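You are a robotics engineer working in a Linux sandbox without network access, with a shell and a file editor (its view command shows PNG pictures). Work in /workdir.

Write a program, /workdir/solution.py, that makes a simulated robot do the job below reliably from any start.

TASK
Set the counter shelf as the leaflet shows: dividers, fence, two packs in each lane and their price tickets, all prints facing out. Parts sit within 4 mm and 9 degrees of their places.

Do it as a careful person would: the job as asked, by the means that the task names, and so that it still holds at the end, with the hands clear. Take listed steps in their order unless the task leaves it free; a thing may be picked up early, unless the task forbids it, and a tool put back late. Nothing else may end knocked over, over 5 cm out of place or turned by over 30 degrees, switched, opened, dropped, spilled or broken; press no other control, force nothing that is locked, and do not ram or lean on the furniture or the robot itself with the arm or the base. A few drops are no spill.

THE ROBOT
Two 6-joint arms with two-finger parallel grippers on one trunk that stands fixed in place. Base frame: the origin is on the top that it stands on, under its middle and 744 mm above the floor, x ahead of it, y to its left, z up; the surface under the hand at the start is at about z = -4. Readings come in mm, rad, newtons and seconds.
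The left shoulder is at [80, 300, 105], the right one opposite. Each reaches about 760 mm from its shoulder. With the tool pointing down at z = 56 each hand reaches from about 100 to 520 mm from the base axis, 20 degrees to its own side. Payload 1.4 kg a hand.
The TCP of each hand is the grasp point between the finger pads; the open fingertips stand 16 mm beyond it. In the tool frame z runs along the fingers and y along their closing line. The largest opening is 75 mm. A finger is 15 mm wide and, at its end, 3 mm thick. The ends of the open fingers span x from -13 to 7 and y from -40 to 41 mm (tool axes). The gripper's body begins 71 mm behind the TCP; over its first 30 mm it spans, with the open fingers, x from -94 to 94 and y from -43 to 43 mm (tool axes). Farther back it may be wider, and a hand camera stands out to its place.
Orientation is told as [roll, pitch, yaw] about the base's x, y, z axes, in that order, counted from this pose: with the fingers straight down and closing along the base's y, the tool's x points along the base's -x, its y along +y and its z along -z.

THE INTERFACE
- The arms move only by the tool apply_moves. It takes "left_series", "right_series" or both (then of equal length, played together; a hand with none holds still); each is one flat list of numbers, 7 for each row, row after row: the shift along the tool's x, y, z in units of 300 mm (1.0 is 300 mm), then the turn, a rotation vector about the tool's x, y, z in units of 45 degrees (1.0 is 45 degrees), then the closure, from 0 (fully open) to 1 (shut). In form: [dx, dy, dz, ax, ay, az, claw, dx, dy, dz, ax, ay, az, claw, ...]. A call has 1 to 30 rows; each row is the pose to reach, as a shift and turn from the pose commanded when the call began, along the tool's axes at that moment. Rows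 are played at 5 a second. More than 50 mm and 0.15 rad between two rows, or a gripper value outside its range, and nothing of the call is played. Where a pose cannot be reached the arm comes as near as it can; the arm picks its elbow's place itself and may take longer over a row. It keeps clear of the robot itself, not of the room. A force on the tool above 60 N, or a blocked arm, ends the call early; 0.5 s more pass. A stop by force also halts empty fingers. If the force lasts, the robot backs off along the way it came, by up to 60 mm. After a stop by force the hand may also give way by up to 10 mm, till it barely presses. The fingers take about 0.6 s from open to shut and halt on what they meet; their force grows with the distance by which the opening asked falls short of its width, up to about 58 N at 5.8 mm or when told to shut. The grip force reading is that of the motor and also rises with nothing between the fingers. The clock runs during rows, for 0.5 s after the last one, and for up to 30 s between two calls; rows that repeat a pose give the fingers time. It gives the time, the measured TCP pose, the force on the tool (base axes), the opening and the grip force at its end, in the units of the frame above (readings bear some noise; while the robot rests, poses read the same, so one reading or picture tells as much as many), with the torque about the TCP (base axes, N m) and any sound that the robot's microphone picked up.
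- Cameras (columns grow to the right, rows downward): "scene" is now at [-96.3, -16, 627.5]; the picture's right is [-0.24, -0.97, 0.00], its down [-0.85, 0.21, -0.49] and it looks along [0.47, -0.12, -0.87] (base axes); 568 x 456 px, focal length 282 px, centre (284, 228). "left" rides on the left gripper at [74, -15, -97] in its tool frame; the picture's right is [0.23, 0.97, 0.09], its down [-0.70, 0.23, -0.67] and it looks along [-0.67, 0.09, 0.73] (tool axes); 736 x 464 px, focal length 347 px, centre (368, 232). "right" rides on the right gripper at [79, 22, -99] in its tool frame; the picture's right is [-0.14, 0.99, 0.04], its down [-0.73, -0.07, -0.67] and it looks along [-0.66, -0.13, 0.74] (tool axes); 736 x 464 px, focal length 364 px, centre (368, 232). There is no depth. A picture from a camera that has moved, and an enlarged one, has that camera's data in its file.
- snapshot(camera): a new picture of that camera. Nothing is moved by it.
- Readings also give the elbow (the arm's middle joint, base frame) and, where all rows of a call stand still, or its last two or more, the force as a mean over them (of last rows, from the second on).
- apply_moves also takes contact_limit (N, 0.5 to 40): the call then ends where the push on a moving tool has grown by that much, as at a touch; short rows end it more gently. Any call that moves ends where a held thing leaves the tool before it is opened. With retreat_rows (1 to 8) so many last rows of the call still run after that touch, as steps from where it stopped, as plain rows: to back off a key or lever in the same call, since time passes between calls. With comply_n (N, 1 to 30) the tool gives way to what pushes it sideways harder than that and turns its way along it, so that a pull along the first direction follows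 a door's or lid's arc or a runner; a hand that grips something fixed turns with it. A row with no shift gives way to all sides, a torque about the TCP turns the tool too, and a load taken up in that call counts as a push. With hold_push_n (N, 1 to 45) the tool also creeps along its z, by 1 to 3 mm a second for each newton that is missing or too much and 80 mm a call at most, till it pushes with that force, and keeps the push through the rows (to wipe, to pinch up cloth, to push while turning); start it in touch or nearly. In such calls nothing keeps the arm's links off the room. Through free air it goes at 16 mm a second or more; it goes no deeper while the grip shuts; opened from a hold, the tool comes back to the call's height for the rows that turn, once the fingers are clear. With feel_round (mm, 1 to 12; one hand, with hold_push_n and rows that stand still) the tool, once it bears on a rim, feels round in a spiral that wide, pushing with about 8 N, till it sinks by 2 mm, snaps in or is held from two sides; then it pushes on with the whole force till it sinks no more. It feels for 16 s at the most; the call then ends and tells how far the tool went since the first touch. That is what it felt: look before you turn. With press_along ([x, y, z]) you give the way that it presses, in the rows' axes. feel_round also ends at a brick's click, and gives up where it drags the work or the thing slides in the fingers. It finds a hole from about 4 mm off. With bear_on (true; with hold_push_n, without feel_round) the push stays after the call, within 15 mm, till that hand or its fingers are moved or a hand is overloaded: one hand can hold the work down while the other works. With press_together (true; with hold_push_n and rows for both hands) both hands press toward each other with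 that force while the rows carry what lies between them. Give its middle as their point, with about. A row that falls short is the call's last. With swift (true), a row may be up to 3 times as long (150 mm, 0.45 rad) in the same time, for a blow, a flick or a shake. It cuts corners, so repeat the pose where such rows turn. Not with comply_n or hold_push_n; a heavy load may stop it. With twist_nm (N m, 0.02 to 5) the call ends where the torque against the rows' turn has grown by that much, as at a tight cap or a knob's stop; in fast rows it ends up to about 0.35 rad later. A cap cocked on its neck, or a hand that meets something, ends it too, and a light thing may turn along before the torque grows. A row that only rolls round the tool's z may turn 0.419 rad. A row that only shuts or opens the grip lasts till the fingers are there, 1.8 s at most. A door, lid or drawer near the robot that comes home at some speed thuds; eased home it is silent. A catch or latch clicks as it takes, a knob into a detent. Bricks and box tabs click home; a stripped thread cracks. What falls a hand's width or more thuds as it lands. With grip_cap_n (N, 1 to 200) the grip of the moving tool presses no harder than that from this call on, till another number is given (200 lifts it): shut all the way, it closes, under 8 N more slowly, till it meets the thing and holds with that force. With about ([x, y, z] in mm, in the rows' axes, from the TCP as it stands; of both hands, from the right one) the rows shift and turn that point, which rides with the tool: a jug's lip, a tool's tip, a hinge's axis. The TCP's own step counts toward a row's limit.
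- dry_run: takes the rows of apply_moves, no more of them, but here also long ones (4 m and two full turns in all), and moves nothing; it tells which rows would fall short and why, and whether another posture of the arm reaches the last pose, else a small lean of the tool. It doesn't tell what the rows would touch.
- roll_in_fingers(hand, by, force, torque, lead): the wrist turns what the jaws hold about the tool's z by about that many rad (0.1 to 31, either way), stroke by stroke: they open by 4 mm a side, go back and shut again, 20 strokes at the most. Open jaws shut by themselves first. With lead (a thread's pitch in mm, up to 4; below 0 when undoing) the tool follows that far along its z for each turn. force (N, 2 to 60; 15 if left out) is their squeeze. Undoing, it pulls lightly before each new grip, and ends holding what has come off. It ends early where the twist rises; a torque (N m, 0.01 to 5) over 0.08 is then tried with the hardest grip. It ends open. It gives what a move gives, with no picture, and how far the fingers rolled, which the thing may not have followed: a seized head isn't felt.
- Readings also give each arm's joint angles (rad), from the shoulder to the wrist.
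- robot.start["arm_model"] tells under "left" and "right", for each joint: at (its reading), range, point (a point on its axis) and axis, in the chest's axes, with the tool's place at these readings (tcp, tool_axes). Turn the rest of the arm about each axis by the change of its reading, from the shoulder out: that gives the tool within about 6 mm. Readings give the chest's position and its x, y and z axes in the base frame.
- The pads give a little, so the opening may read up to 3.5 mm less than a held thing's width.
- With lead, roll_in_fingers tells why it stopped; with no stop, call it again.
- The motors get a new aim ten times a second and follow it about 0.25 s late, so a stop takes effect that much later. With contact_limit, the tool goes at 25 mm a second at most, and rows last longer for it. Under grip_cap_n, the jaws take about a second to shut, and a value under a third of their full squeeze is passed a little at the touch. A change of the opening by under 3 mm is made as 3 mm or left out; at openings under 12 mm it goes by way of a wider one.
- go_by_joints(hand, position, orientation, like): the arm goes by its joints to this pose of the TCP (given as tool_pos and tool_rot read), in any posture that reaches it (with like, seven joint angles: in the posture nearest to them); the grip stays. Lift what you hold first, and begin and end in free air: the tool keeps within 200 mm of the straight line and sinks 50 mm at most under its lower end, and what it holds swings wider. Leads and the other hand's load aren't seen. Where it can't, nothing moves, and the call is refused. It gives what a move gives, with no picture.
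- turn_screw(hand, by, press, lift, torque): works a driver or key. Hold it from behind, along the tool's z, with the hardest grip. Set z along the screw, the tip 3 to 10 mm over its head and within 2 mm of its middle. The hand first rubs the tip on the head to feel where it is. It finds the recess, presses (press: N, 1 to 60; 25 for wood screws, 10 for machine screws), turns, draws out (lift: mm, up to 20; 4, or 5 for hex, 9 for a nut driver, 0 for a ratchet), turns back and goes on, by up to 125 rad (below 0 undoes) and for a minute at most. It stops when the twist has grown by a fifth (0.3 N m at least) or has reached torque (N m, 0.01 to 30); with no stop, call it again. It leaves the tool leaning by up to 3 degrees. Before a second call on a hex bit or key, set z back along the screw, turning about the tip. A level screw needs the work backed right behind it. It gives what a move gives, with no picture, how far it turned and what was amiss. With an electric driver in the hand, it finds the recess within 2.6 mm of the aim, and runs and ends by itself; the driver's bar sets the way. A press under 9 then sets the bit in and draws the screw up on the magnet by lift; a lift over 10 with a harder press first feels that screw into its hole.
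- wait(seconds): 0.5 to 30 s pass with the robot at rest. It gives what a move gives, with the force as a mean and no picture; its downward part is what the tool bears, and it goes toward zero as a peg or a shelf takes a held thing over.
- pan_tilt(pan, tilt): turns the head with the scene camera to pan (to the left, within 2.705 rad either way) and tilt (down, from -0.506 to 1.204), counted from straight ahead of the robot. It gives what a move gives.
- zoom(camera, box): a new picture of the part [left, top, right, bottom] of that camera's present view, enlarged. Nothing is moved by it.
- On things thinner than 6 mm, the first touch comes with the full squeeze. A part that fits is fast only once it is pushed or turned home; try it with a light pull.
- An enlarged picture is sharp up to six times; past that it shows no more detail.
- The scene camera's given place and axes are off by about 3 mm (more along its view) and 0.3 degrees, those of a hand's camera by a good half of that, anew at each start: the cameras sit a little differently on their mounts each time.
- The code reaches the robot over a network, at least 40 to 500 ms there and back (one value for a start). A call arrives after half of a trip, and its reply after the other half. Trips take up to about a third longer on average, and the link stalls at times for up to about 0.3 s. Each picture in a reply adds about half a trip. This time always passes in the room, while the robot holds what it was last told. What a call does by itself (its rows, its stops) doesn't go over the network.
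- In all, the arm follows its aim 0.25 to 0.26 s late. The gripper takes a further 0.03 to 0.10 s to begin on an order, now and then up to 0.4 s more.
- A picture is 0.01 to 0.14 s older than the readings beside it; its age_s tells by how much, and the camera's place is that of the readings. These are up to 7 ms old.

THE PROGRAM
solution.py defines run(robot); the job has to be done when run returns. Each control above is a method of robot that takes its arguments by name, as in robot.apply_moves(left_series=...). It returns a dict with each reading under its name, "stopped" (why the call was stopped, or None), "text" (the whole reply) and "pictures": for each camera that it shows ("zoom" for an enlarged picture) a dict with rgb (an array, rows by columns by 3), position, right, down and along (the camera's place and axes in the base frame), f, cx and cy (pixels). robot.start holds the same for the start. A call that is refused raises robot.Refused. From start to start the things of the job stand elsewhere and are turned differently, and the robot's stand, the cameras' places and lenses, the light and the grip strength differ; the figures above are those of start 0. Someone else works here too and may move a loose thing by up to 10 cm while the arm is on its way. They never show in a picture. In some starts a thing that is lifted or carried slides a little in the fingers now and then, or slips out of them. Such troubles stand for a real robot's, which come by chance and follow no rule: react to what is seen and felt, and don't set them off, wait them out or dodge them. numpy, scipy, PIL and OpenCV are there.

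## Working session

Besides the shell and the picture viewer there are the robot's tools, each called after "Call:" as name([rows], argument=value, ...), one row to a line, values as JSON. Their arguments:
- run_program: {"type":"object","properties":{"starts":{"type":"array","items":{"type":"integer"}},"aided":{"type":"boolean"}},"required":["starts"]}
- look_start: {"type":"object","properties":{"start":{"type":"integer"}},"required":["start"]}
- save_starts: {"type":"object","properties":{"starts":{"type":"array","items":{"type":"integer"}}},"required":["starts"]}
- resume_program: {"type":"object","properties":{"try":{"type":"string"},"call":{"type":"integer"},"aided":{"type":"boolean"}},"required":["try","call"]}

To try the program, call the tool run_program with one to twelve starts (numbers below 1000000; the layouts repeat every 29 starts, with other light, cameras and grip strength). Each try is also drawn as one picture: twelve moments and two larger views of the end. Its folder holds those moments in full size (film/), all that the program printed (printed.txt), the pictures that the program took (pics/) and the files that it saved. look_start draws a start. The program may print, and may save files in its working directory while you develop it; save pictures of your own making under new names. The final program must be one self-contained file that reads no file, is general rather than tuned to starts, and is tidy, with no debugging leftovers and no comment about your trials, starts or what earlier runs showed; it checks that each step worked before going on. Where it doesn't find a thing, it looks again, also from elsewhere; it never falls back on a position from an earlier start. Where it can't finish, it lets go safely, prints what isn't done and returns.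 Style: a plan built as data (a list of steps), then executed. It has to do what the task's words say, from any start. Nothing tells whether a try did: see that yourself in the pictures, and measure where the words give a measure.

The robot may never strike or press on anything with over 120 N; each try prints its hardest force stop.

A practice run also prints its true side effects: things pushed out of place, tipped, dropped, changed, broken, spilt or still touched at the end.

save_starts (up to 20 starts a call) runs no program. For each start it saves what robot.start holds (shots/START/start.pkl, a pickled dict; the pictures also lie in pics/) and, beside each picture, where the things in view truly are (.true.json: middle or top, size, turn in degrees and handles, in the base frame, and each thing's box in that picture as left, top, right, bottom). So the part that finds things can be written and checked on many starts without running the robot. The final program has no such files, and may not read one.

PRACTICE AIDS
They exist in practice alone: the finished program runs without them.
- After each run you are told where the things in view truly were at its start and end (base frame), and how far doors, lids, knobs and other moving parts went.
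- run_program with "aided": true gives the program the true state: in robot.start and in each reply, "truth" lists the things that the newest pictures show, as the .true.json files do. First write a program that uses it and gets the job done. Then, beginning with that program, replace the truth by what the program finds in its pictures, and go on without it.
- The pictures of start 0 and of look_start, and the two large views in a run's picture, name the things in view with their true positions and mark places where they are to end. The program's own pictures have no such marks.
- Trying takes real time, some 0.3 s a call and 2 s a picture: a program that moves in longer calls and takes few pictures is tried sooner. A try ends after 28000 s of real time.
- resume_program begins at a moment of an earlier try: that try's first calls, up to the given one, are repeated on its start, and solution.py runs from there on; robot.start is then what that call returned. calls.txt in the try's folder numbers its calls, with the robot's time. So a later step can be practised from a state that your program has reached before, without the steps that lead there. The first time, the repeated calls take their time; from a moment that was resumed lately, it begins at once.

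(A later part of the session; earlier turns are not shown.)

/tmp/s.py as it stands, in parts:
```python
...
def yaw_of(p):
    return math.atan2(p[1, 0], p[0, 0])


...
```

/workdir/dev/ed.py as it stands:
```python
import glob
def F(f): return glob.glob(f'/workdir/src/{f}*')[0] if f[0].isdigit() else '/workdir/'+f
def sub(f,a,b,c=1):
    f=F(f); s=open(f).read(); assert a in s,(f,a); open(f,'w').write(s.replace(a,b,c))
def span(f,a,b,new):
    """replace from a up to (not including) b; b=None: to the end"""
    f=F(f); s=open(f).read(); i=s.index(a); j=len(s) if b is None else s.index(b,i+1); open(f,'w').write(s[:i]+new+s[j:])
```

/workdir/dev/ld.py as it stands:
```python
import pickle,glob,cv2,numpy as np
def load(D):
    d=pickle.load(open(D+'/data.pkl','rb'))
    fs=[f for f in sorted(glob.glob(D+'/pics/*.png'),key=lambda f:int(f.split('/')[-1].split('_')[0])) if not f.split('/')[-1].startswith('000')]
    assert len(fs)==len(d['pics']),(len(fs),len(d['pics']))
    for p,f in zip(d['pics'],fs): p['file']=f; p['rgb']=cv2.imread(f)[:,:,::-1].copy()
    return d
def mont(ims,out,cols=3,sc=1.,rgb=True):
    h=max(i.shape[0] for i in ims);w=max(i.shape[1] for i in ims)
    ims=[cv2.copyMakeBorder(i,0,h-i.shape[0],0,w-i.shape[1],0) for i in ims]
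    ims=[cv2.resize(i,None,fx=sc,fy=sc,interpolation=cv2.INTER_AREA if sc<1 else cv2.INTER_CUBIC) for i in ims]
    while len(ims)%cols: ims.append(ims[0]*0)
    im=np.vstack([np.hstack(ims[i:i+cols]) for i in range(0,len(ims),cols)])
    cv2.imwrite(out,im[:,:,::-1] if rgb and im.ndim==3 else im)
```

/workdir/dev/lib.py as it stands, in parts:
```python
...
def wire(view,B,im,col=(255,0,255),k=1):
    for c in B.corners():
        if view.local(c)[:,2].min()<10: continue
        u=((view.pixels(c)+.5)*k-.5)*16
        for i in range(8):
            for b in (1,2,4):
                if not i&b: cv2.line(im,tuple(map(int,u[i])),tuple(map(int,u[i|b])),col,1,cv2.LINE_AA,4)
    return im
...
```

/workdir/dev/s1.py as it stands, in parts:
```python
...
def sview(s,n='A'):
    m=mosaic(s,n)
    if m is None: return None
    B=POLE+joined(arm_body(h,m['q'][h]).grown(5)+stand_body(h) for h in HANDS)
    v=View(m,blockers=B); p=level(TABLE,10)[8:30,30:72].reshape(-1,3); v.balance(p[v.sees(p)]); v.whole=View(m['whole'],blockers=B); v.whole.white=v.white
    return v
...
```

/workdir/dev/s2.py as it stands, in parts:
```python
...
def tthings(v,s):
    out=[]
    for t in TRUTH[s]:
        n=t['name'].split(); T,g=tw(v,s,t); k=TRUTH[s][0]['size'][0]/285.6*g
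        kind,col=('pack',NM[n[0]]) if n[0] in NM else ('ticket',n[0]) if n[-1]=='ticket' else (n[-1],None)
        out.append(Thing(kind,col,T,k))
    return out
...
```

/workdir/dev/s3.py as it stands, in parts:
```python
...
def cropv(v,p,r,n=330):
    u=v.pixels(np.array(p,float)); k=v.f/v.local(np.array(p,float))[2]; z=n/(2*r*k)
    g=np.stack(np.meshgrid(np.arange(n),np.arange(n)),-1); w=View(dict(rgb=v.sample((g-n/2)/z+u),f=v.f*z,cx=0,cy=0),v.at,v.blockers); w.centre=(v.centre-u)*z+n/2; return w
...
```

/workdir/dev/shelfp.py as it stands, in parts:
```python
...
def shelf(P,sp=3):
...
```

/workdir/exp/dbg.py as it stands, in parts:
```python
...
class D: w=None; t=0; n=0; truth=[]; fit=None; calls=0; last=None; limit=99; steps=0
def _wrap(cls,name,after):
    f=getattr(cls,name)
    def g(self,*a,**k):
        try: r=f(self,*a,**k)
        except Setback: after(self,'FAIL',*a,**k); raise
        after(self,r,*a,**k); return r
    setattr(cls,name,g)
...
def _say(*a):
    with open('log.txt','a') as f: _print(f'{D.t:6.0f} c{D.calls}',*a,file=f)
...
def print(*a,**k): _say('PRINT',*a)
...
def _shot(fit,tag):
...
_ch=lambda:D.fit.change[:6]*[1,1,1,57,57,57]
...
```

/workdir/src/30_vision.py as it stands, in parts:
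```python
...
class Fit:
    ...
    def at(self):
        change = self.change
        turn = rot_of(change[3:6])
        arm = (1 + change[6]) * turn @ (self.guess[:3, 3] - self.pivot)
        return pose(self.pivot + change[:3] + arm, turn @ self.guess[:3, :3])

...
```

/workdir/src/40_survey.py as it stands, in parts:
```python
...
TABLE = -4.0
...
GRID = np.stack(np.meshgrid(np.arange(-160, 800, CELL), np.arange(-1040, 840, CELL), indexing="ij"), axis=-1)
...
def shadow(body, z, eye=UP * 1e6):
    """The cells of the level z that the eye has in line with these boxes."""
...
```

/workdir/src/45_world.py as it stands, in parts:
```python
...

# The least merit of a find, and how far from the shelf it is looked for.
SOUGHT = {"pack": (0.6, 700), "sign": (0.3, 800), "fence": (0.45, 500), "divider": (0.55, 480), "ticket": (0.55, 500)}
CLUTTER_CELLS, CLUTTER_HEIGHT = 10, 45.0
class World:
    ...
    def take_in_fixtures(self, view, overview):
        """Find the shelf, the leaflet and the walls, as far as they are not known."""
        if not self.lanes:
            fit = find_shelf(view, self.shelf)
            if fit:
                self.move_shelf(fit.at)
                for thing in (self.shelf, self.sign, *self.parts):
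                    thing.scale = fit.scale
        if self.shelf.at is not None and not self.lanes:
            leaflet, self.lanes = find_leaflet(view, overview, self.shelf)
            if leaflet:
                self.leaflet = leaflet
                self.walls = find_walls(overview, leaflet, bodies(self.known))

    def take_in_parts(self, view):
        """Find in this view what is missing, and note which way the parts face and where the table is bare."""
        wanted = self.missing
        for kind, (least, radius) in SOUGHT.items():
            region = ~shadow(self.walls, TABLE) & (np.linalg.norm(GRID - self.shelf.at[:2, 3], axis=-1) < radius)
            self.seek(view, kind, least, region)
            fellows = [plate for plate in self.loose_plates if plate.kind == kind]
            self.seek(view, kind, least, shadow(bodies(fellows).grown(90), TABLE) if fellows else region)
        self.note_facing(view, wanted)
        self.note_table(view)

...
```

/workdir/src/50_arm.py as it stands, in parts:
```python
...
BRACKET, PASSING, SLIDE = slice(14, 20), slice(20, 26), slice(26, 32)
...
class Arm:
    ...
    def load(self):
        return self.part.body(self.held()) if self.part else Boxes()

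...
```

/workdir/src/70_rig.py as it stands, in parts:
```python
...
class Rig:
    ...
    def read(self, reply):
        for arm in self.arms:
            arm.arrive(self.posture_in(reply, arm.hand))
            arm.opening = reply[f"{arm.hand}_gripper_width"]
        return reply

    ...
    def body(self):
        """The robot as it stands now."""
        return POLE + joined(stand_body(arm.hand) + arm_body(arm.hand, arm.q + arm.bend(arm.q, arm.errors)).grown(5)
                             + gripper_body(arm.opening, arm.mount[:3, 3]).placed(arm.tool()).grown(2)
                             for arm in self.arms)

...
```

```bash
cd /workdir && cat dev/par.sh dev/w1.py dev/p2.py dev/mkd.sh dev/mk.sh; cat exp/dbg.py
```

```text
#!/bin/bash
export OMP_NUM_THREADS=1 OPENBLAS_NUM_THREADS=1; cd /workdir; python dev/$1.py $(seq 0 14) >/tmp/a 2>&1 & python dev/$1.py $(seq 15 28) >/tmp/b 2>&1; wait; cat /tmp/a /tmp/b
from s3 import *
for s in map(int,sys.argv[1:]):
    W=World(); t0=time.time()
    for n in 'AB':
        v=sview(s,n)
        if v is None or not W.missing: break
        W.take_in_fixtures(v,v.whole); W.take_in_parts(v)
    v=sview(s); TT=tthings(v,s); d=(W.shelf.at-TT[0].at)[:3,3]; o=''
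    for p in W.parts:
        if p.at is None: o+=f' MISS({p})'; continue
        tr=[t for t in TT if (t.kind,t.colour)==(p.kind,p.colour)]
        if not tr: continue
        t=min(tr,key=lambda t:np.linalg.norm((t.at-p.at)[:2,3]+d[:2])); e=np.linalg.norm((t.at-p.at)[:2,3]+d[:2]); a=math.degrees(wrap(yaw_of(t.at)-yaw_of(p.at)))
        if e>9 or 5<abs(a)<175: o+=f' OFF({p} {e:.0f} {a:.0f})'
        elif p.colour and abs(a)>90 and p.front>0: o+=f' FLIP({p} {p.front:.2f})'
    print(s,n,round(time.time()-t0),'nosign'*(W.sign.at is None),len(W.clutter),o,flush=True)
    pickle.dump(W,open(f'dev/cache/w{s}.pkl','wb'))
from p1 import *
def why(r,p,G,site):
    best=[]
    for g in G:
        Q=site.postures(r.arm,g,.05)
        if Q is None: continue
        gp=r.gaps(Q,g.width+LEAST_PLAY,p.body(inverse(g.tool))); gp[:3,0]=60; best.append((gp.min(),gp.min(0).round().astype(int),gp.argmin(0)))
    b=max(best,key=lambda e:e[0],default=None)
    return '-' if b is None else f'ok{sum(e[0]>0 for e in best)}' if b[0]>3 else f'{b[1]}{b[2]}'
for s in map(int,sys.argv[1:]):
    W,arms=setup(s); rnd=np.random.default_rng(s+int(os.environ.get('SEED',0))*100)
    for a in arms: a.errors[:6]=rnd.normal(size=6)*.025; a.errors[8:11]=rnd.normal(size=3)*4
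    t0=time.time(); N=0
    for st in build_plan(W.lanes):
        P=[p for p in W.parts if (p.kind,p.colour)==(st.kind,st.colour) and p.seat is None]
        for n in range(5):
            m=choose_move(W,arms,P,st.seat(P[0])) or print(f'<{s} clear {P[0]}>',end='') or choose_clearing_move(W,arms,P[0])
            if m is None or n==4:
                p=P[0]; G=grips_on(p); R=[Room(W,a,[p]) for a in arms]
                print(s,p,n,p.at[:2,3].round(),'take',[why(r,p,G,Site(W,p,p.at)) for r in R],'put',[why(r,p,G,Site(W,p,W.shelf.at@st.seat(p))) for r in R],len(W.free_poses(p,Boxes())))
                break
            p=m.part; N+=1; p.at=m.target.at
            for a in arms: a.q=PARKED
            m.arm.q=m.target.postures(m.arm,m.grip,.05)[1]
            if m.target.seat is not None: break
        p.seat=st.seat(p); W.move_shelf(W.shelf.at)
    print(f'[{s}:{N-16} {time.time()-t0:.0f}s]',end=' ')
#!/bin/bash
cd /workdir; cat src/*.py exp/dbg.py > solution.py; echo "D.limit=${1:-99}" >> solution.py; python -c "import solution"
#!/bin/bash
cd /workdir; cat src/*.py exp/$1.py > solution.py; python -c "import solution"


# ---- debug layer (not in the final file)
import pickle, traceback, time
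np.set_printoptions(precision=1, suppress=True, linewidth=220)
class D: w=None; t=0; n=0; truth=[]; fit=None; calls=0; last=None; limit=99; steps=0
def _wrap(cls,name,after):
    f=getattr(cls,name)
    def g(self,*a,**k):
        try: r=f(self,*a,**k)
        except Setback: after(self,'FAIL',*a,**k); raise
        after(self,r,*a,**k); return r
    setattr(cls,name,g)
def _p6(T): return np.r_[T[:3,3],np.degrees(vector_of(T[:3,:3]))]
def _say(*a):
    with open('log.txt','a') as f: _print(f'{D.t:6.0f} c{D.calls}',*a,file=f)
_print=print
def print(*a,**k): _say('PRINT',*a)
_KIND={'shelf divider':'divider','front fence':'fence','tape pack':'red pack','crayon box':'yellow pack','chalk box':'blue pack','glue stick pack':'orange pack'}
class _Spy:
    def __init__(s,r): s._r=r; s.start=r.start; s.Refused=r.Refused
    def __getattr__(s,n):
        f=getattr(s._r,n)
        def g(*a,**k):
            D.calls+=1; r=f(*a,**k)
            with open('replies.pkl','ab') as o: pickle.dump((D.calls,n,k,{a:b for a,b in r.items() if a not in('pictures','truth')},{c:{a:b for a,b in p.items() if a!='rgb'} for c,p in r.get('pictures',{}).items()}),o)
            if r.get('truth'):
                D.truth=r['truth']
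                with open('truth.txt','a') as o: _print(D.calls,__import__('json').dumps(r['truth']),file=o)
            if r.get('stopped'): _say('STOPPED',r['stopped'])
            for line in r.get('text','').splitlines():
                if any(w in line.lower() for w in ('sound','thud','click','heard')): _say('SOUND',line[:200])
            return r
        return g
def _judge(robot):
    seen=[]
    w=D.w.world; rig=D.w.rig
    if not w.lanes: return
    for part in ([(85,120),(-70,-55),(20,50)],[(85,120),(-190,-60),(20,50)],[(-160,160),(-80,80),(0,130)]):
        rig.close_view(boxes(part).placed(w.shelf.at,w.shelf.scale)); t=D.truth
        for x in (t['things'] if isinstance(t,dict) else t):
            if not any(x['name']==y['name'] and np.allclose(x.get('centre',0),y.get('centre',0),atol=2) for y in seen): seen.append(x)
    sh=[x for x in seen if x['name']=='counter shelf']
    if not sh: return
    sh=sh[0]; k=sh['size'][0]/285.6; S=pose((*sh['centre'][:2],sh['foot_top_z'][0]),rot_z(math.radians(sh['yaw']))); out=[]; good=0
    for st in build_plan(w.lanes):
        name=(st.colour+' ' if st.colour else '')+st.kind; best=None
        for x in seen:
            if _KIND.get(x['name'],x['name'].replace(' price',''))==name:
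                d=apply(inverse(S),x['centre'])-np.array([st.x*k,st.y*k,15*k+x['size'][2]/2]); a=(x['yaw']-sh['yaw']+180)%360-180
                if st.kind in('divider','fence'): a=(a+90)%180-90
                if best is None or np.linalg.norm(d)<np.linalg.norm(best[0]): best=(d,a,x['tilt'])
        ok=best is not None and np.linalg.norm(best[0])<3.6 and abs(best[1])<8 and best[2]<8; good+=ok
        _say('JUDGE',name,best,ok)
        if not ok and len(out)<2: out.append(f'{name} {best and (best[0].round(1).tolist(),*best[1:])}')
    _print('judge',good,out[:5])
def _shot(fit,tag):
    D.n+=1
    for k,v in enumerate(fit.views):
        im=v.rgb.copy(); P,W,B,_=fit.edges(v)
        if len(P):
            _,o,c=v.edge_offsets(P,W,B,2); g=c*np.exp(-(o/1.2)**2)>.4
            for u,ok in zip(v.pixels(P),g): cv2.circle(im,tuple(map(int,u*16)),12,(0,255,0) if ok else (255,0,255),-1,cv2.LINE_AA,4)
        cv2.imwrite(f'f{D.n:03d}{tag}{k}.jpg',im[:,:,::-1],[1,80])
    return f'#{D.n} s{fit.support:.2f}/{fit.seen}'
def _set(s,r,*a,**k): D.fit=s
_wrap(Fit,'refine',_set); _wrap(Fit,'search',_set)
def _read(s,r,*a): D.t=r['time']; D.last=r
_wrap(Rig,'read',_read)
def _init(s,r,*a): D.w=s
_wrap(Worker,'__init__',_init)
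def _err(part,at):
    """estimate minus truth, in the shelf's axes"""
    t=D.truth; t=t['things'] if isinstance(t,dict) else t; w=D.w.world
    for x in t:
        if x['name']=='counter shelf' and 'centre' in x: D.sh=x
    c=[x for x in t if 'centre' in x and _KIND.get(x['name'],x['name'].replace(' price',''))==str(part)]
    if not c or at is None or not hasattr(D,'sh'): return ''
    k=D.sh['size'][0]/285.6; S=pose((*D.sh['centre'][:2],D.sh['centre'][2]-64*k),rot_z(math.radians(D.sh['yaw'])))
    mine=(inverse(w.shelf.at)@at)[:3,3]*k/w.shelf.scale
    d,x=min(((mine-apply(inverse(S),x['centre']),x) for x in c),key=lambda e:np.linalg.norm(e[0]))
    return f"ERR {d} t{x['tilt']}"
_ch=lambda:D.fit.change[:6]*[1,1,1,57,57,57]
_wrap(Arm,'locate',lambda s,r,v,sc,noise:_say('  locate' if noise>1 else '  shelf',s.hand[0],r,_shot(D.fit,'loc') if not r or s.sightings<6 or noise<1 else f's{D.fit.support:.2f}/{D.fit.seen}',_ch()))
_wrap(Arm,'watch_part',lambda s,r,v,b,h:_say('  part','hand' if h else 'scene',r,_shot(D.fit,'ho'),_ch()))
_wrap(Scout,'watch_shelf',lambda s,r,*a:(r=='FAIL' or D.fit.support<.65 or np.abs(D.fit.change[:2]).max()>.6) and _say('  watch',_shot(D.fit,'w'),D.fit.change[[0,1,5]]*[1,1,57]))
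_wrap(Scout,'refit',lambda s,r,p,*a,**k:_say('  refit',p,r,_shot(D.fit,'re'),_ch(),f'front {p.front:.1f}',p.seat is not None and _p6(p.seat),_err(p,p.at)))
def _hold(s,r,*a,**k):
    m=s.move; T=m.arm.tool()@m.arm.held()
    _say('  hold',m.part.kind,_p6(m.arm.held()@m.grip.tool),'foot',_p6(inverse(m.target.at@pose(-UP*m.part.half[2]))@T@pose(-UP*m.part.half[2])),_err(m.part,T),'F',D.last[m.arm.hand+'_force'])
_wrap(Worker,'check_hold',_hold)
_wrap(Rig,'glide',lambda s,r,arm,P:_say('  glide',len(P),'off',(arm.tool(arm.q)-arm.tool(P[-1]))[:3,3],'trim',s.trim[arm]))
_wrap(Rig,'open_to',lambda s,r,arm,o,*a:_say('  open',round(o,1),arm.opening,D.last[arm.hand+'_grasp_force']))
_wrap(Scout,'survey',lambda s,r,*a:_say('survey missing',[str(p) for p in s.world.missing]))
_wrap(Scout,'search',lambda s,r,*a:_say('search missing',[str(p) for p in s.world.missing]))
_choose=choose_move
def choose_move(world,arms,parts,*a,**k):
    m=_choose(world,arms,parts,*a,**k); D.n+=1
    pickle.dump(_plain((world,arms,parts,a)),open(f'state{D.n:03d}.pkl','wb')) if m is None else 0
    _say('MOVE',parts[0],m and (m.arm.hand,'shelf' if m.target.seat is not None else 'relay',round(float(m.cost),1),m.source and m.source.at[:2,3].round().tolist(),m.target.at[:2,3].round().tolist(),'z',m.grip.tool[:3,2].round(2).tolist(),'y',m.grip.tool[:3,1].round().tolist()))
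    return m
def _plain(o):
    if isinstance(o,(World,Arm,Thing,Boxes,Shape,Grip,Move,Site)): return {'__c':type(o).__name__,'__id':id(o),**{k:_plain(v) for k,v in vars(o).items() if k!='is_allowed'}}
    if isinstance(o,(list,tuple)): return [_plain(v) for v in o]
    return o
_carry=work_at
class _Stop(BaseException): pass
def work_at(worker,step,*a):
    if step.is_done(worker.world): return True
    if D.steps>=D.limit: raise _Stop
    D.steps+=1; r=_carry(worker,step,*a); _say('STEP',step.kind,step.colour,step.is_done(worker.world)); return r
_run=run
def run(robot):
    spy=_Spy(robot); pickle.dump(robot.start,open('start.pkl','wb'))
    try: _run(spy)
    except _Stop: pass
    except Exception: traceback.print_exc(file=__import__('sys').stdout,limit=-3); _say(traceback.format_exc())
    for a in D.w.rig.arms: _say(a.hand,a.errors[:20]*np.repeat([1000,1,1000,1,1000],[8,3,3,3,3]))
    _print('cpu',round(time.process_time()),'calls',D.calls)
    if D.truth:
        _judge(robot); robot.pan_tilt(pan=2.6,tilt=-.5)
```

```bash
cd /workdir && cat dev/s3.py dev/p1.py dev/lib.py | head -90; cat > dev/g1.py <<'EOF'
from s3 import *
import json
for s in range(29):
    W=pickle.load(open(f'dev/cache/w{s}.pkl','rb'))
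    v=sview(s)
    TT=tthings(v,s)
    print(s, None if W.sign.at is None else W.sign.at[:3,3].round(), None if W.sign.at is None else round(math.degrees(yaw_of(W.sign.at))), [ (t.kind,t.at[:3,3].round()) for t in TT if t.kind in('sign','fence')])
EOF
python dev/g1.py
```

```text
from s2 import *
def cropv(v,p,r,n=330):
    u=v.pixels(np.array(p,float)); k=v.f/v.local(np.array(p,float))[2]; z=n/(2*r*k)
    g=np.stack(np.meshgrid(np.arange(n),np.arange(n)),-1); w=View(dict(rgb=v.sample((g-n/2)/z+u),f=v.f*z,cx=0,cy=0),v.at,v.blockers); w.centre=(v.centre-u)*z+n/2; return w
def showfit(v,th,at,B=Boxes(),r=70,im=None,w=None):
    w=w or cropv(v,at[:3,3],r); im=w.rgb.copy() if im is None else im
    R=th.shape.in_sight(v,at,th.scale,B)
    if len(R):
        _,o,c=v.edge_offsets(R[:,:3],R[:,3:6],R[:,6:9],2); g=c*np.exp(-(o/1.2)**2)>.4
        draw(w,R[g,:3],im,(0,255,0)); draw(w,R[~g,:3],im)
    return im
if __name__=='__main__':
  ims=[]
  for s,kind,col,i in [(8,'divider',None,0),(22,'divider',None,1),(22,'ticket','red',0),(24,'ticket','yellow',0),(8,'ticket','yellow',0),(10,'fence',None,0),(22,'fence',None,0),(1,'pack','orange',0),(13,'pack','yellow',0),(0,'pack','blue',0)]:
    v=sview(s); C=find_colours(v); TT=tthings(v,s); sh=TT[0]
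    f=Fit([v],sh.shape,sh.at,sh.scale,freedom((5,5,0),(0,0,.02),.01)).search(); D=f.at@inverse(sh.at)
    for t in TT: t.at=D@t.at; t.scale=f.scale
    t=[t for t in TT if (t.kind,t.colour)==(kind,col)][i]
    c=candidates(v,t,TABLE+RACK_FLOOR*f.scale*(kind!='pack'),C,[sh],12)
    e=min(c,key=lambda e:np.linalg.norm((e[1]-t.at)[:2,3])); print(s,t,(e[1]-t.at)[:3,3],e[0],e[2:],paint(v,t,t.at,C,Boxes()))
    ims.append(showfit(v,t,e[1] if np.linalg.norm((e[1]-t.at)[:2,3])<20 else t.at,r=t.half.max()*1.1+15))
  mont(ims,'v/a.png',5)
from s3 import *
def setup(s):
    W=pickle.load(open(f'dev/cache/w{s}.pkl','rb')); v=sview(s); TT=tthings(v,s); d=(W.shelf.at-TT[0].at)[:3,3]
    for t in TT[1:]:
        P=[p for p in W.parts if (t.kind,t.colour)==(p.kind,p.colour)]
        if not P: continue
        p=min(P,key=lambda p:40 if p.at is None else np.linalg.norm((t.at-p.at)[:2,3]+d[:2]))
        p.at=shifted(t.at,d); p.at[2,3]=TABLE+p.half[2]+6*p.scale*(p.kind!='pack')
    st=pickle.load(open(f'shots/{s}/start.pkl','rb'))
    arms=[Arm(h,inverse(forward(h,qread(st,h)))@camera_pose(st['pictures'][h]),lambda a,q:Room(W,a).gaps([q],20)[0,4]>7) for h in HANDS]
    for a in arms: a.q=PARKED
    return W,arms
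if __name__=='__main__':
  for s in map(int,sys.argv[1:]):
    W,arms=setup(s); o=f'{s:2d} {math.degrees(yaw_of(W.shelf.at)):4.0f} '; t0=time.time()
    for st in build_plan(W.lanes):
        P=[p for p in W.parts if (p.kind,p.colour)==(st.kind,st.colour) and p.seat is None]; o+=st.kind[0]
        for n in range(3):
            m=choose_move(W,arms,P,st.seat(P[0]))
            if m is None: o+='NONE'; p=P[0]; break
            p=m.part; p.at=m.target.at; o+=m.arm.hand[0].upper()
            for a in arms: a.q=PARKED
            m.arm.q=m.target.postures(m.arm,m.grip,.05)[1]
            if m.target.seat is not None: o+=f'{m.cost:.0f}'; break
        o+=' '; p.seat=st.seat(p); W.move_shelf(W.shelf.at)
    print(o,round(time.time()-t0),flush=True)
import sys,glob,os,time; sys.path.insert(0,'/workdir/dev'); os.chdir('/workdir')
from ld import *
for _f in sorted(glob.glob('/workdir/src/*.py')): exec(compile(open(_f).read(),_f,'exec'))
np.set_printoptions(precision=2,suppress=True,linewidth=200)
def draw(view,pts,im=None,col=(255,0,255),k=1):
    if im is None: im=cv2.resize(view.rgb.clip(0,255).astype(np.uint8),None,fx=k,fy=k,interpolation=cv2.INTER_CUBIC)
    for u in (view.pixels(pts)+.5)*k-.5: cv2.circle(im,tuple(np.rint(u*16).astype(int).clip(-1e6,1e6).astype(int)),10,col,-1,cv2.LINE_AA,4)
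    return im
def scat(x,y,c=None,w=260,h=200,title=''):
    im=np.full((h,w,3),255,np.uint8); x=np.array(x,float); y=np.array(y,float); cv2.rectangle(im,(0,0),(w-1,h-1),(0,0,0))
    fx=lambda v:int(10+(v-x.min())/(np.ptp(x)+1e-9)*(w-20)); fy=lambda v:int(h-18-(v-y.min())/(np.ptp(y)+1e-9)*(h-36))
    cv2.line(im,(fx(0),0),(fx(0),h),(200,200,200)) if x.min()<0<x.max() else 0; cv2.line(im,(0,fy(0)),(w,fy(0)),(200,200,200)) if y.min()<0<y.max() else 0
    for i in range(len(x)): cv2.circle(im,(fx(x[i]),fy(y[i])),2,(255,0,0) if c is None or c[i]>0 else (0,0,255),-1)
    cv2.putText(im,f'{title} y {y.min():.1f}..{y.max():.1f}',(3,12),0,.4,(0,0,0)); cv2.putText(im,f'x {x.min():.2f}..{x.max():.2f}',(3,h-4),0,.4,(0,0,0)); return im
def wire(view,B,im,col=(255,0,255),k=1):
    for c in B.corners():
        if view.local(c)[:,2].min()<10: continue
        u=((view.pixels(c)+.5)*k-.5)*16
        for i in range(8):
            for b in (1,2,4):
                if not i&b: cv2.line(im,tuple(map(int,u[i])),tuple(map(int,u[i|b])),col,1,cv2.LINE_AA,4)
    return im
def img(view,k=1): return cv2.resize(view.rgb.clip(0,255).astype(np.uint8),None,fx=k,fy=k,interpolation=cv2.INTER_CUBIC if k>1 else cv2.INTER_AREA)
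def qread(r,h):
    j=r[h+'_joint angles']; g=1 if h=='left' else -1
    return np.array([-g*j[0],j[1],j[3],j[4],g*(j[5]-math.pi/2),g*j[6]])
0 [433. 376.  54.] 85 [('fence', array([140., -96.,  17.])), ('sign', array([433., 383.,  53.]))]
1 [385. 498.  60.] 130 [('fence', array([191., -67.,  20.]))]
2 [406. 398.  54.] 101 [('fence', array([ 244., -137.,   18.]))]
3 [442. 183.  59.] 87 [('fence', array([ 172., -297.,   19.]))]
4 [162.  32.  63.] 87 [('fence', array([198.,  83.,  21.]))]
5 [498. 610.  58.] 82 [('fence', array([224., 125.,  18.]))]
6 [485. 448.  59.] 78 [('fence', array([182., -24.,  19.]))]
7 [350. 409.  62.] 100 [('fence', array([ 217., -115.,   20.]))]
8 [399. 676.  54.] 96 [('fence', array([203., 174.,  18.]))]
9 [493. 506.  58.] 87 [('fence', array([223.,  10.,  19.]))]
10 [373. 445.  55.] 103 [('fence', array([236., -96.,  18.]))]
11 [ 176. -290.   60.] 95 [('fence', array([ 215., -282.,   20.]))]
12 [441. 366.  55.] 90 [('fence', array([ 224., -135.,   18.])), ('sign', array([452., 376.,  52.]))]
13 [478. 219.  55.] 52 [('fence', array([ 235., -249.,   18.]))]
14 [448.  36.  57.] 83 [('fence', array([ 117., -421.,   19.]))]
15 [552. 435.  59.] 82 [('fence', array([220., -19.,  19.]))]
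16 [601. 513.  54.] 78 [('fence', array([236.,  75.,  17.]))]
17 [492. 170.  57.] 93 [('fence', array([ 246., -344.,   18.]))]
18 [475. 631.  59.] 89 [('fence', array([218., 146.,  19.]))]
19 [ 184. -252.   63.] 96 [('fence', array([ 228., -228.,   21.]))]
20 [420. 453.  57.] 96 [('fence', array([229., -53.,  19.]))]
21 [440. 346.  56.] 96 [('fence', array([ 218., -147.,   19.])), ('sign', array([436., 343.,  55.]))]
22 [492. 575.  55.] 86 [('fence', array([192.,  78.,  18.]))]
23 [497. 354.  57.] 82 [('fence', array([196., -56.,  19.]))]
24 [535. 406.  62.] 79 [('fence', array([222., -47.,  20.]))]
25 [357. 379.  59.] 124 [('fence', array([ 249., -119.,   20.]))]
26 [474. 449.  61.] 85 [('fence', array([200., -22.,  20.]))]
27 [495. 588.  62.] 75 [('fence', array([208., 138.,  20.]))]
28 [391. 471.  57.] 98 [('fence', array([226., -51.,  19.]))]
```

```bash
cd /workdir && cat > dev/g2.py <<'EOF'
from s3 import *
ims=[]
for s in range(29):
    W=pickle.load(open(f'dev/cache/w{s}.pkl','rb'))
    v=sview(s)
    print(s,(W.sign.at[:2,3]-W.shelf.at[:2,3]).round(), round(math.degrees(yaw_of(W.sign.at))),end=' | ')
    p=W.shelf.at[:3,3]+(60,500,40)
    w=cropv(v,p,200,250); im=w.rgb.astype(np.uint8).copy(); wire(w,W.sign.body(),im); cv2.putText(im,str(s),(5,20),0,.6,(0,0,0),2); ims.append(im)
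mont(ims,'v/a.png',8)
EOF
python dev/g2.py
```

```text
0 [129. 536.] 85 | 1 [ 33. 561.] 130 | 2 [ 41. 547.] 101 | 3 [153. 451.] 87 | 4 [-177.  -23.] 87 | 5 [125. 441.] 82 | 6 [181. 476.] 78 | 7 [ 23. 469.] 100 | 8 [ 57. 504.] 96 | 9 [161. 523.] 87 | 10 [  4. 469.] 103 | 11 [-144.  -35.] 95 | 12 [122. 478.] 90 | 13 [ 81. 377.] 52 | 14 [170. 421.] 83 | 15 [162. 458.] 82 | 16 [222. 474.] 78 | 17 [116. 493.] 93 | 18 [151. 494.] 89 | 19 [-161.  -25.] 96 | 20 [ 75. 450.] 96 | 21 [128. 436.] 96 | 22 [199. 468.] 86 | 23 [184. 456.] 82 | 24 [210. 475.] 79 | 25 [-25. 472.] 124 | 26 [119. 533.] 85 | 27 [165. 487.] 75 | 28 [  3. 591.] 98 | 
```

View /workdir/v/a.png

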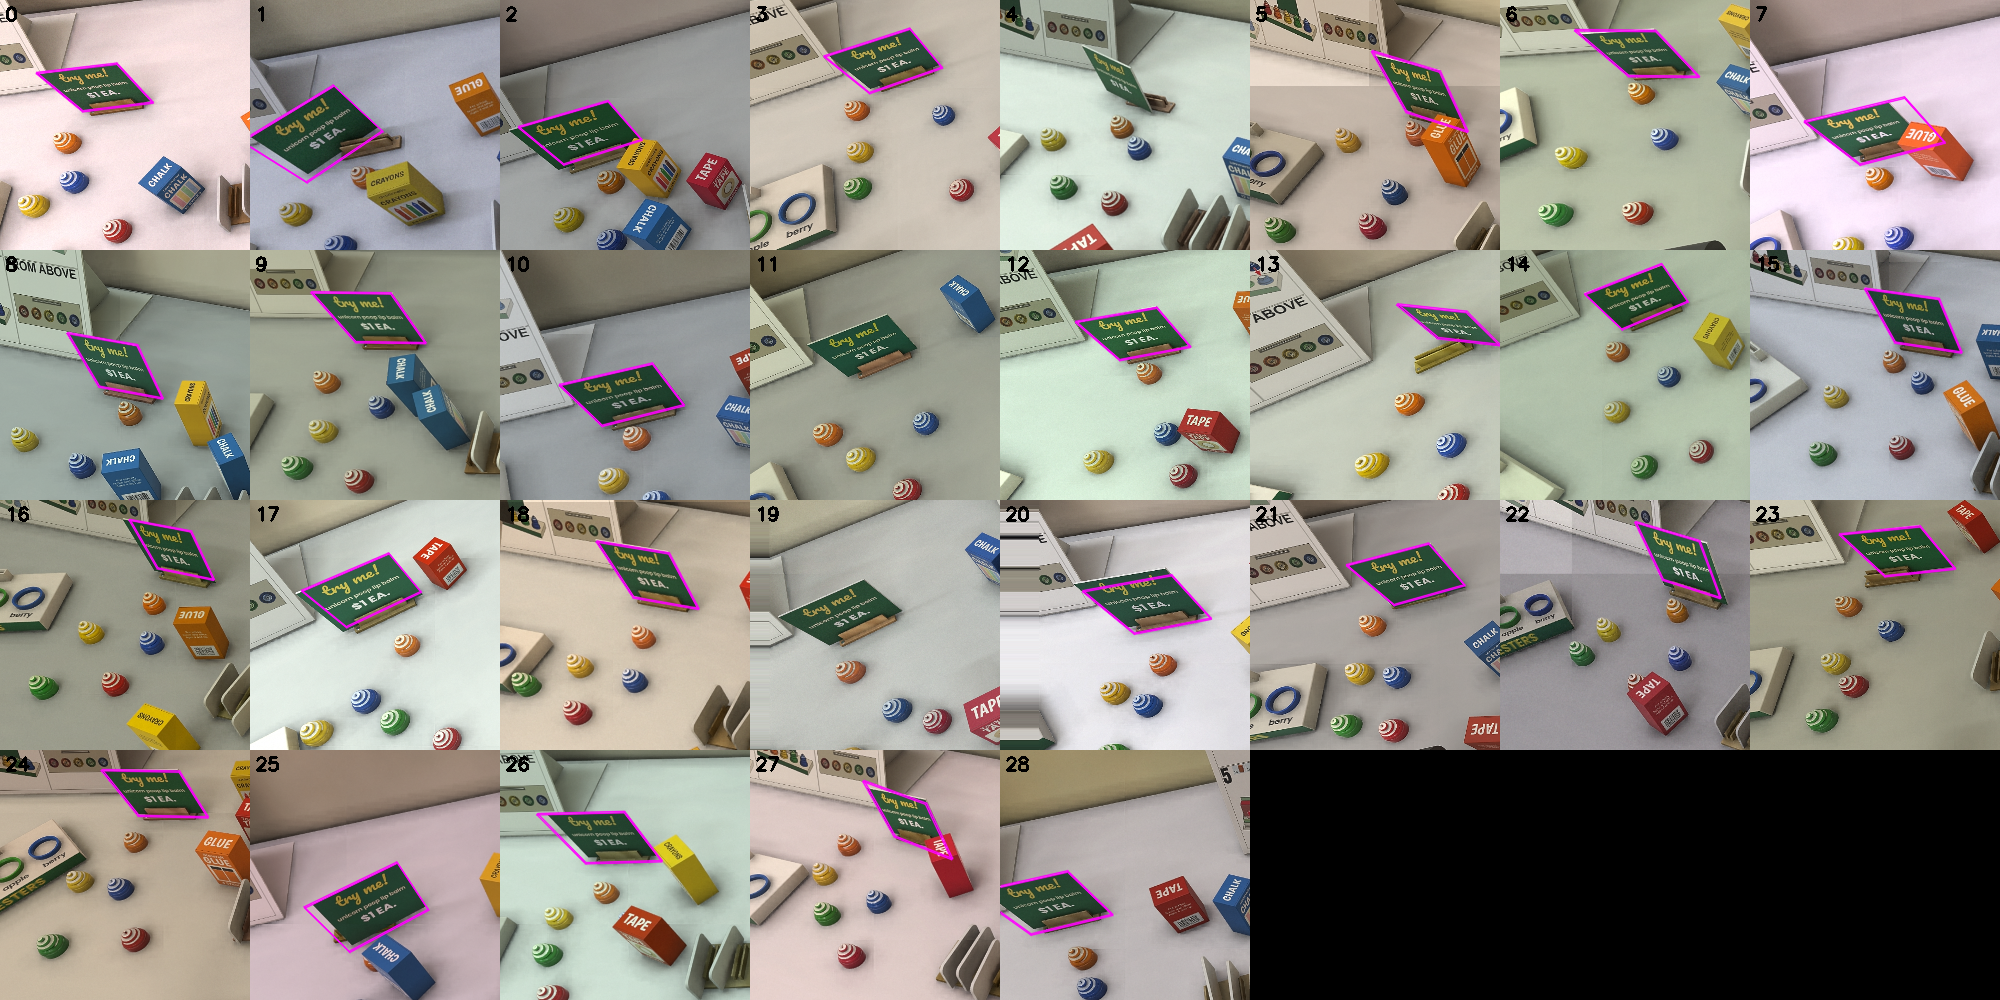

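```bash
cd /workdir && PYTHONPATH=dev python - <<'EOF'
from ed import *
sub('45','''# The least merit of a find, and how far from the shelf it is looked for.
SOUGHT = {"pack": (0.6, 700), "sign": (0.3, 800), "fence": (0.45, 500), "divider": (0.55, 480), "ticket": (0.55, 500)}''',
'''# The least merit of a find, and between which distances from the shelf it is looked for.
SOUGHT = {"pack": (0.6, 0, 700), "sign": (0.25, 320, 800), "fence": (0.45, 0, 500), "divider": (0.55, 0, 480),
          "ticket": (0.55, 0, 500)}''')
sub('45','''        wanted = self.missing
        for kind, (least, radius) in SOUGHT.items():
            region = ~shadow(self.walls, TABLE) & (np.linalg.norm(GRID - self.shelf.at[:2, 3], axis=-1) < radius)
''','''        wanted, distance = self.missing, np.linalg.norm(GRID - self.shelf.at[:2, 3], axis=-1)
        for kind, (least, near, far) in SOUGHT.items():
            region = ~shadow(self.walls, TABLE) & (distance >= near) & (distance < far)
''')
sub('45','for thing in (self.shelf, self.sign, *self.parts):\n                    thing.scale','for thing in (self.shelf, *self.parts):\n                    thing.scale')
EOF
dev/par.sh w1; python dev/g2.py
```

```text
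0 B 8  35  MISS(yellow ticket) MISS(blue ticket)
1 B 9  84 
2 B 8  72 
3 B 9  133 
4 B 8  57 
5 B 9  62  OFF(blue pack 14 -178)
6 B 9  92 
7 B 12  128  MISS(red pack)
8 B 10  51 
9 B 10  68 
10 B 9  85 
11 B 10  96 
12 B 9  66 
13 B 9  86 
14 B 11  135 
15 B 11  82 
16 B 10  78 
17 B 10  87 
18 B 9  54 
19 B 11  64  MISS(orange pack)
20 B 11  57 
21 B 10  95 
22 B 11  73 
23 B 12  77 
24 B 11  114  OFF(blue pack 4 17)
25 B 9  75 
26 B 9  66 
27 B 10  55 
28 B 9  75 
0 [123. 536.] 86 | 1 [ 39. 563.] 129 | 2 [ 33. 547.] 101 | 3 [155. 450.] 87 | 4 [130. 542.] 69 | 5 [122. 438.] 82 | 6 [183. 478.] 79 | 7 [ 28. 480.] 100 | 8 [ 50. 496.] 92 | 9 [162. 523.] 88 | 10 [  0. 465.] 100 | 11 [ 97. 501.] 95 | 12 [117. 480.] 92 | 13 [ 77. 376.] 51 | 14 [169. 421.] 78 | 15 [164. 460.] 82 | 16 [214. 472.] 79 | 17 [114. 493.] 93 | 18 [151. 494.] 89 | 19 [ 76. 528.] 96 | 20 [ 89. 462.] 97 | 21 [124. 437.] 96 | 22 [190. 454.] 88 | 23 [182. 456.] 82 | 24 [221. 483.] 83 | 25 [-22. 473.] 124 | 26 [123. 530.] 81 | 27 [171. 491.] 79 | 28 [  1. 591.] 98 | 
```

```bash
cd /workdir && python - <<'EOF'
s=open('exp/dbg.py').read()
s=s.replace("_wrap(Arm,'watch_part',lambda s,r,v,b,h:_say('  part','hand' if h else 'scene',r,_shot(D.fit,'ho'),_ch()))","_wrap(Arm,'watch_part',lambda s,r,*a:_say('  part',r,s.errors[SLIDE]*[1,1,1,57,57,57]))")
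open('exp/dbg.py','w').write(s)
EOF
dev/mkd.sh; (SEED=1 dev/par.sh p2 > /tmp/p2.txt 2>&1 &) ; cat dev/sum.py dev/lg.sh dev/errs.py
```

```text
import sys,glob,re,json,numpy as np
for d in sorted(glob.glob('/workdir/runs/'+sys.argv[1]),key=lambda d:(d.split('_')[-2],int(d.split('start')[-1]))):
    L=open(d+'/log.txt').read().splitlines(); o=[]
    J=[np.array([float(v) for v in re.search(r'array\(\[(.*?)\]',l).group(1).split(',')]) for l in L if 'JUDGE' in l and 'array' in l]
    print(d.split('/')[-1],'steps',sum('STEP' in l and 'True' in l for l in L),'relays',sum("'relay'" in l for l in L),'worst',round(max(map(np.linalg.norm,J),default=0),1))
    last=None
    for l in L:
        if re.search('PRINT|STOPPED|SOUND|STEP.*False|Error|EVENT',l):
            t=re.sub(r'^ *\d+ ','',l).replace('PRINT ','').replace('Setback: ','')[:130]; m=t.split(' ',1)[-1]
            if m==last: o[-1]+=' +'
            else: o.append(t)
            last=m
    if o: print('   '+' | '.join(o[:int(sys.argv[2]) if len(sys.argv)>2 else 14]))
#!/bin/bash
# lg.sh run c0 c1 [pattern]
awk -v a=$2 -v b=$3 '{n=substr($2,2)+0} n>=a&&n<=b' /workdir/runs/$1/log.txt | grep -E "${4:-.}" | sed -E 's/ +/ /g; s/\[ /[/g' | cut -c1-170
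import sys,glob,re,numpy as np
for d in sorted(glob.glob('/workdir/runs/'+sys.argv[1])):
    o=[]
    for l in open(d+'/log.txt'):
        m=re.search(r'ERR \[(.*?)\]',l)
        if 'MOVE' in l: sh="'shelf'" in l
        if m and ('hold' in l and sh or 'refit' in l and 'False ERR' not in l):
            e=np.array(m.group(1).split(),float)
            if float(sys.argv[2])<np.linalg.norm(e)<25: o.append(f"{l.split()[1]} {l.split()[2][0]}{l.split()[3][:3]}{e.tolist()}".replace(', ',','))
    print(d.split('/')[-1],*o)
```

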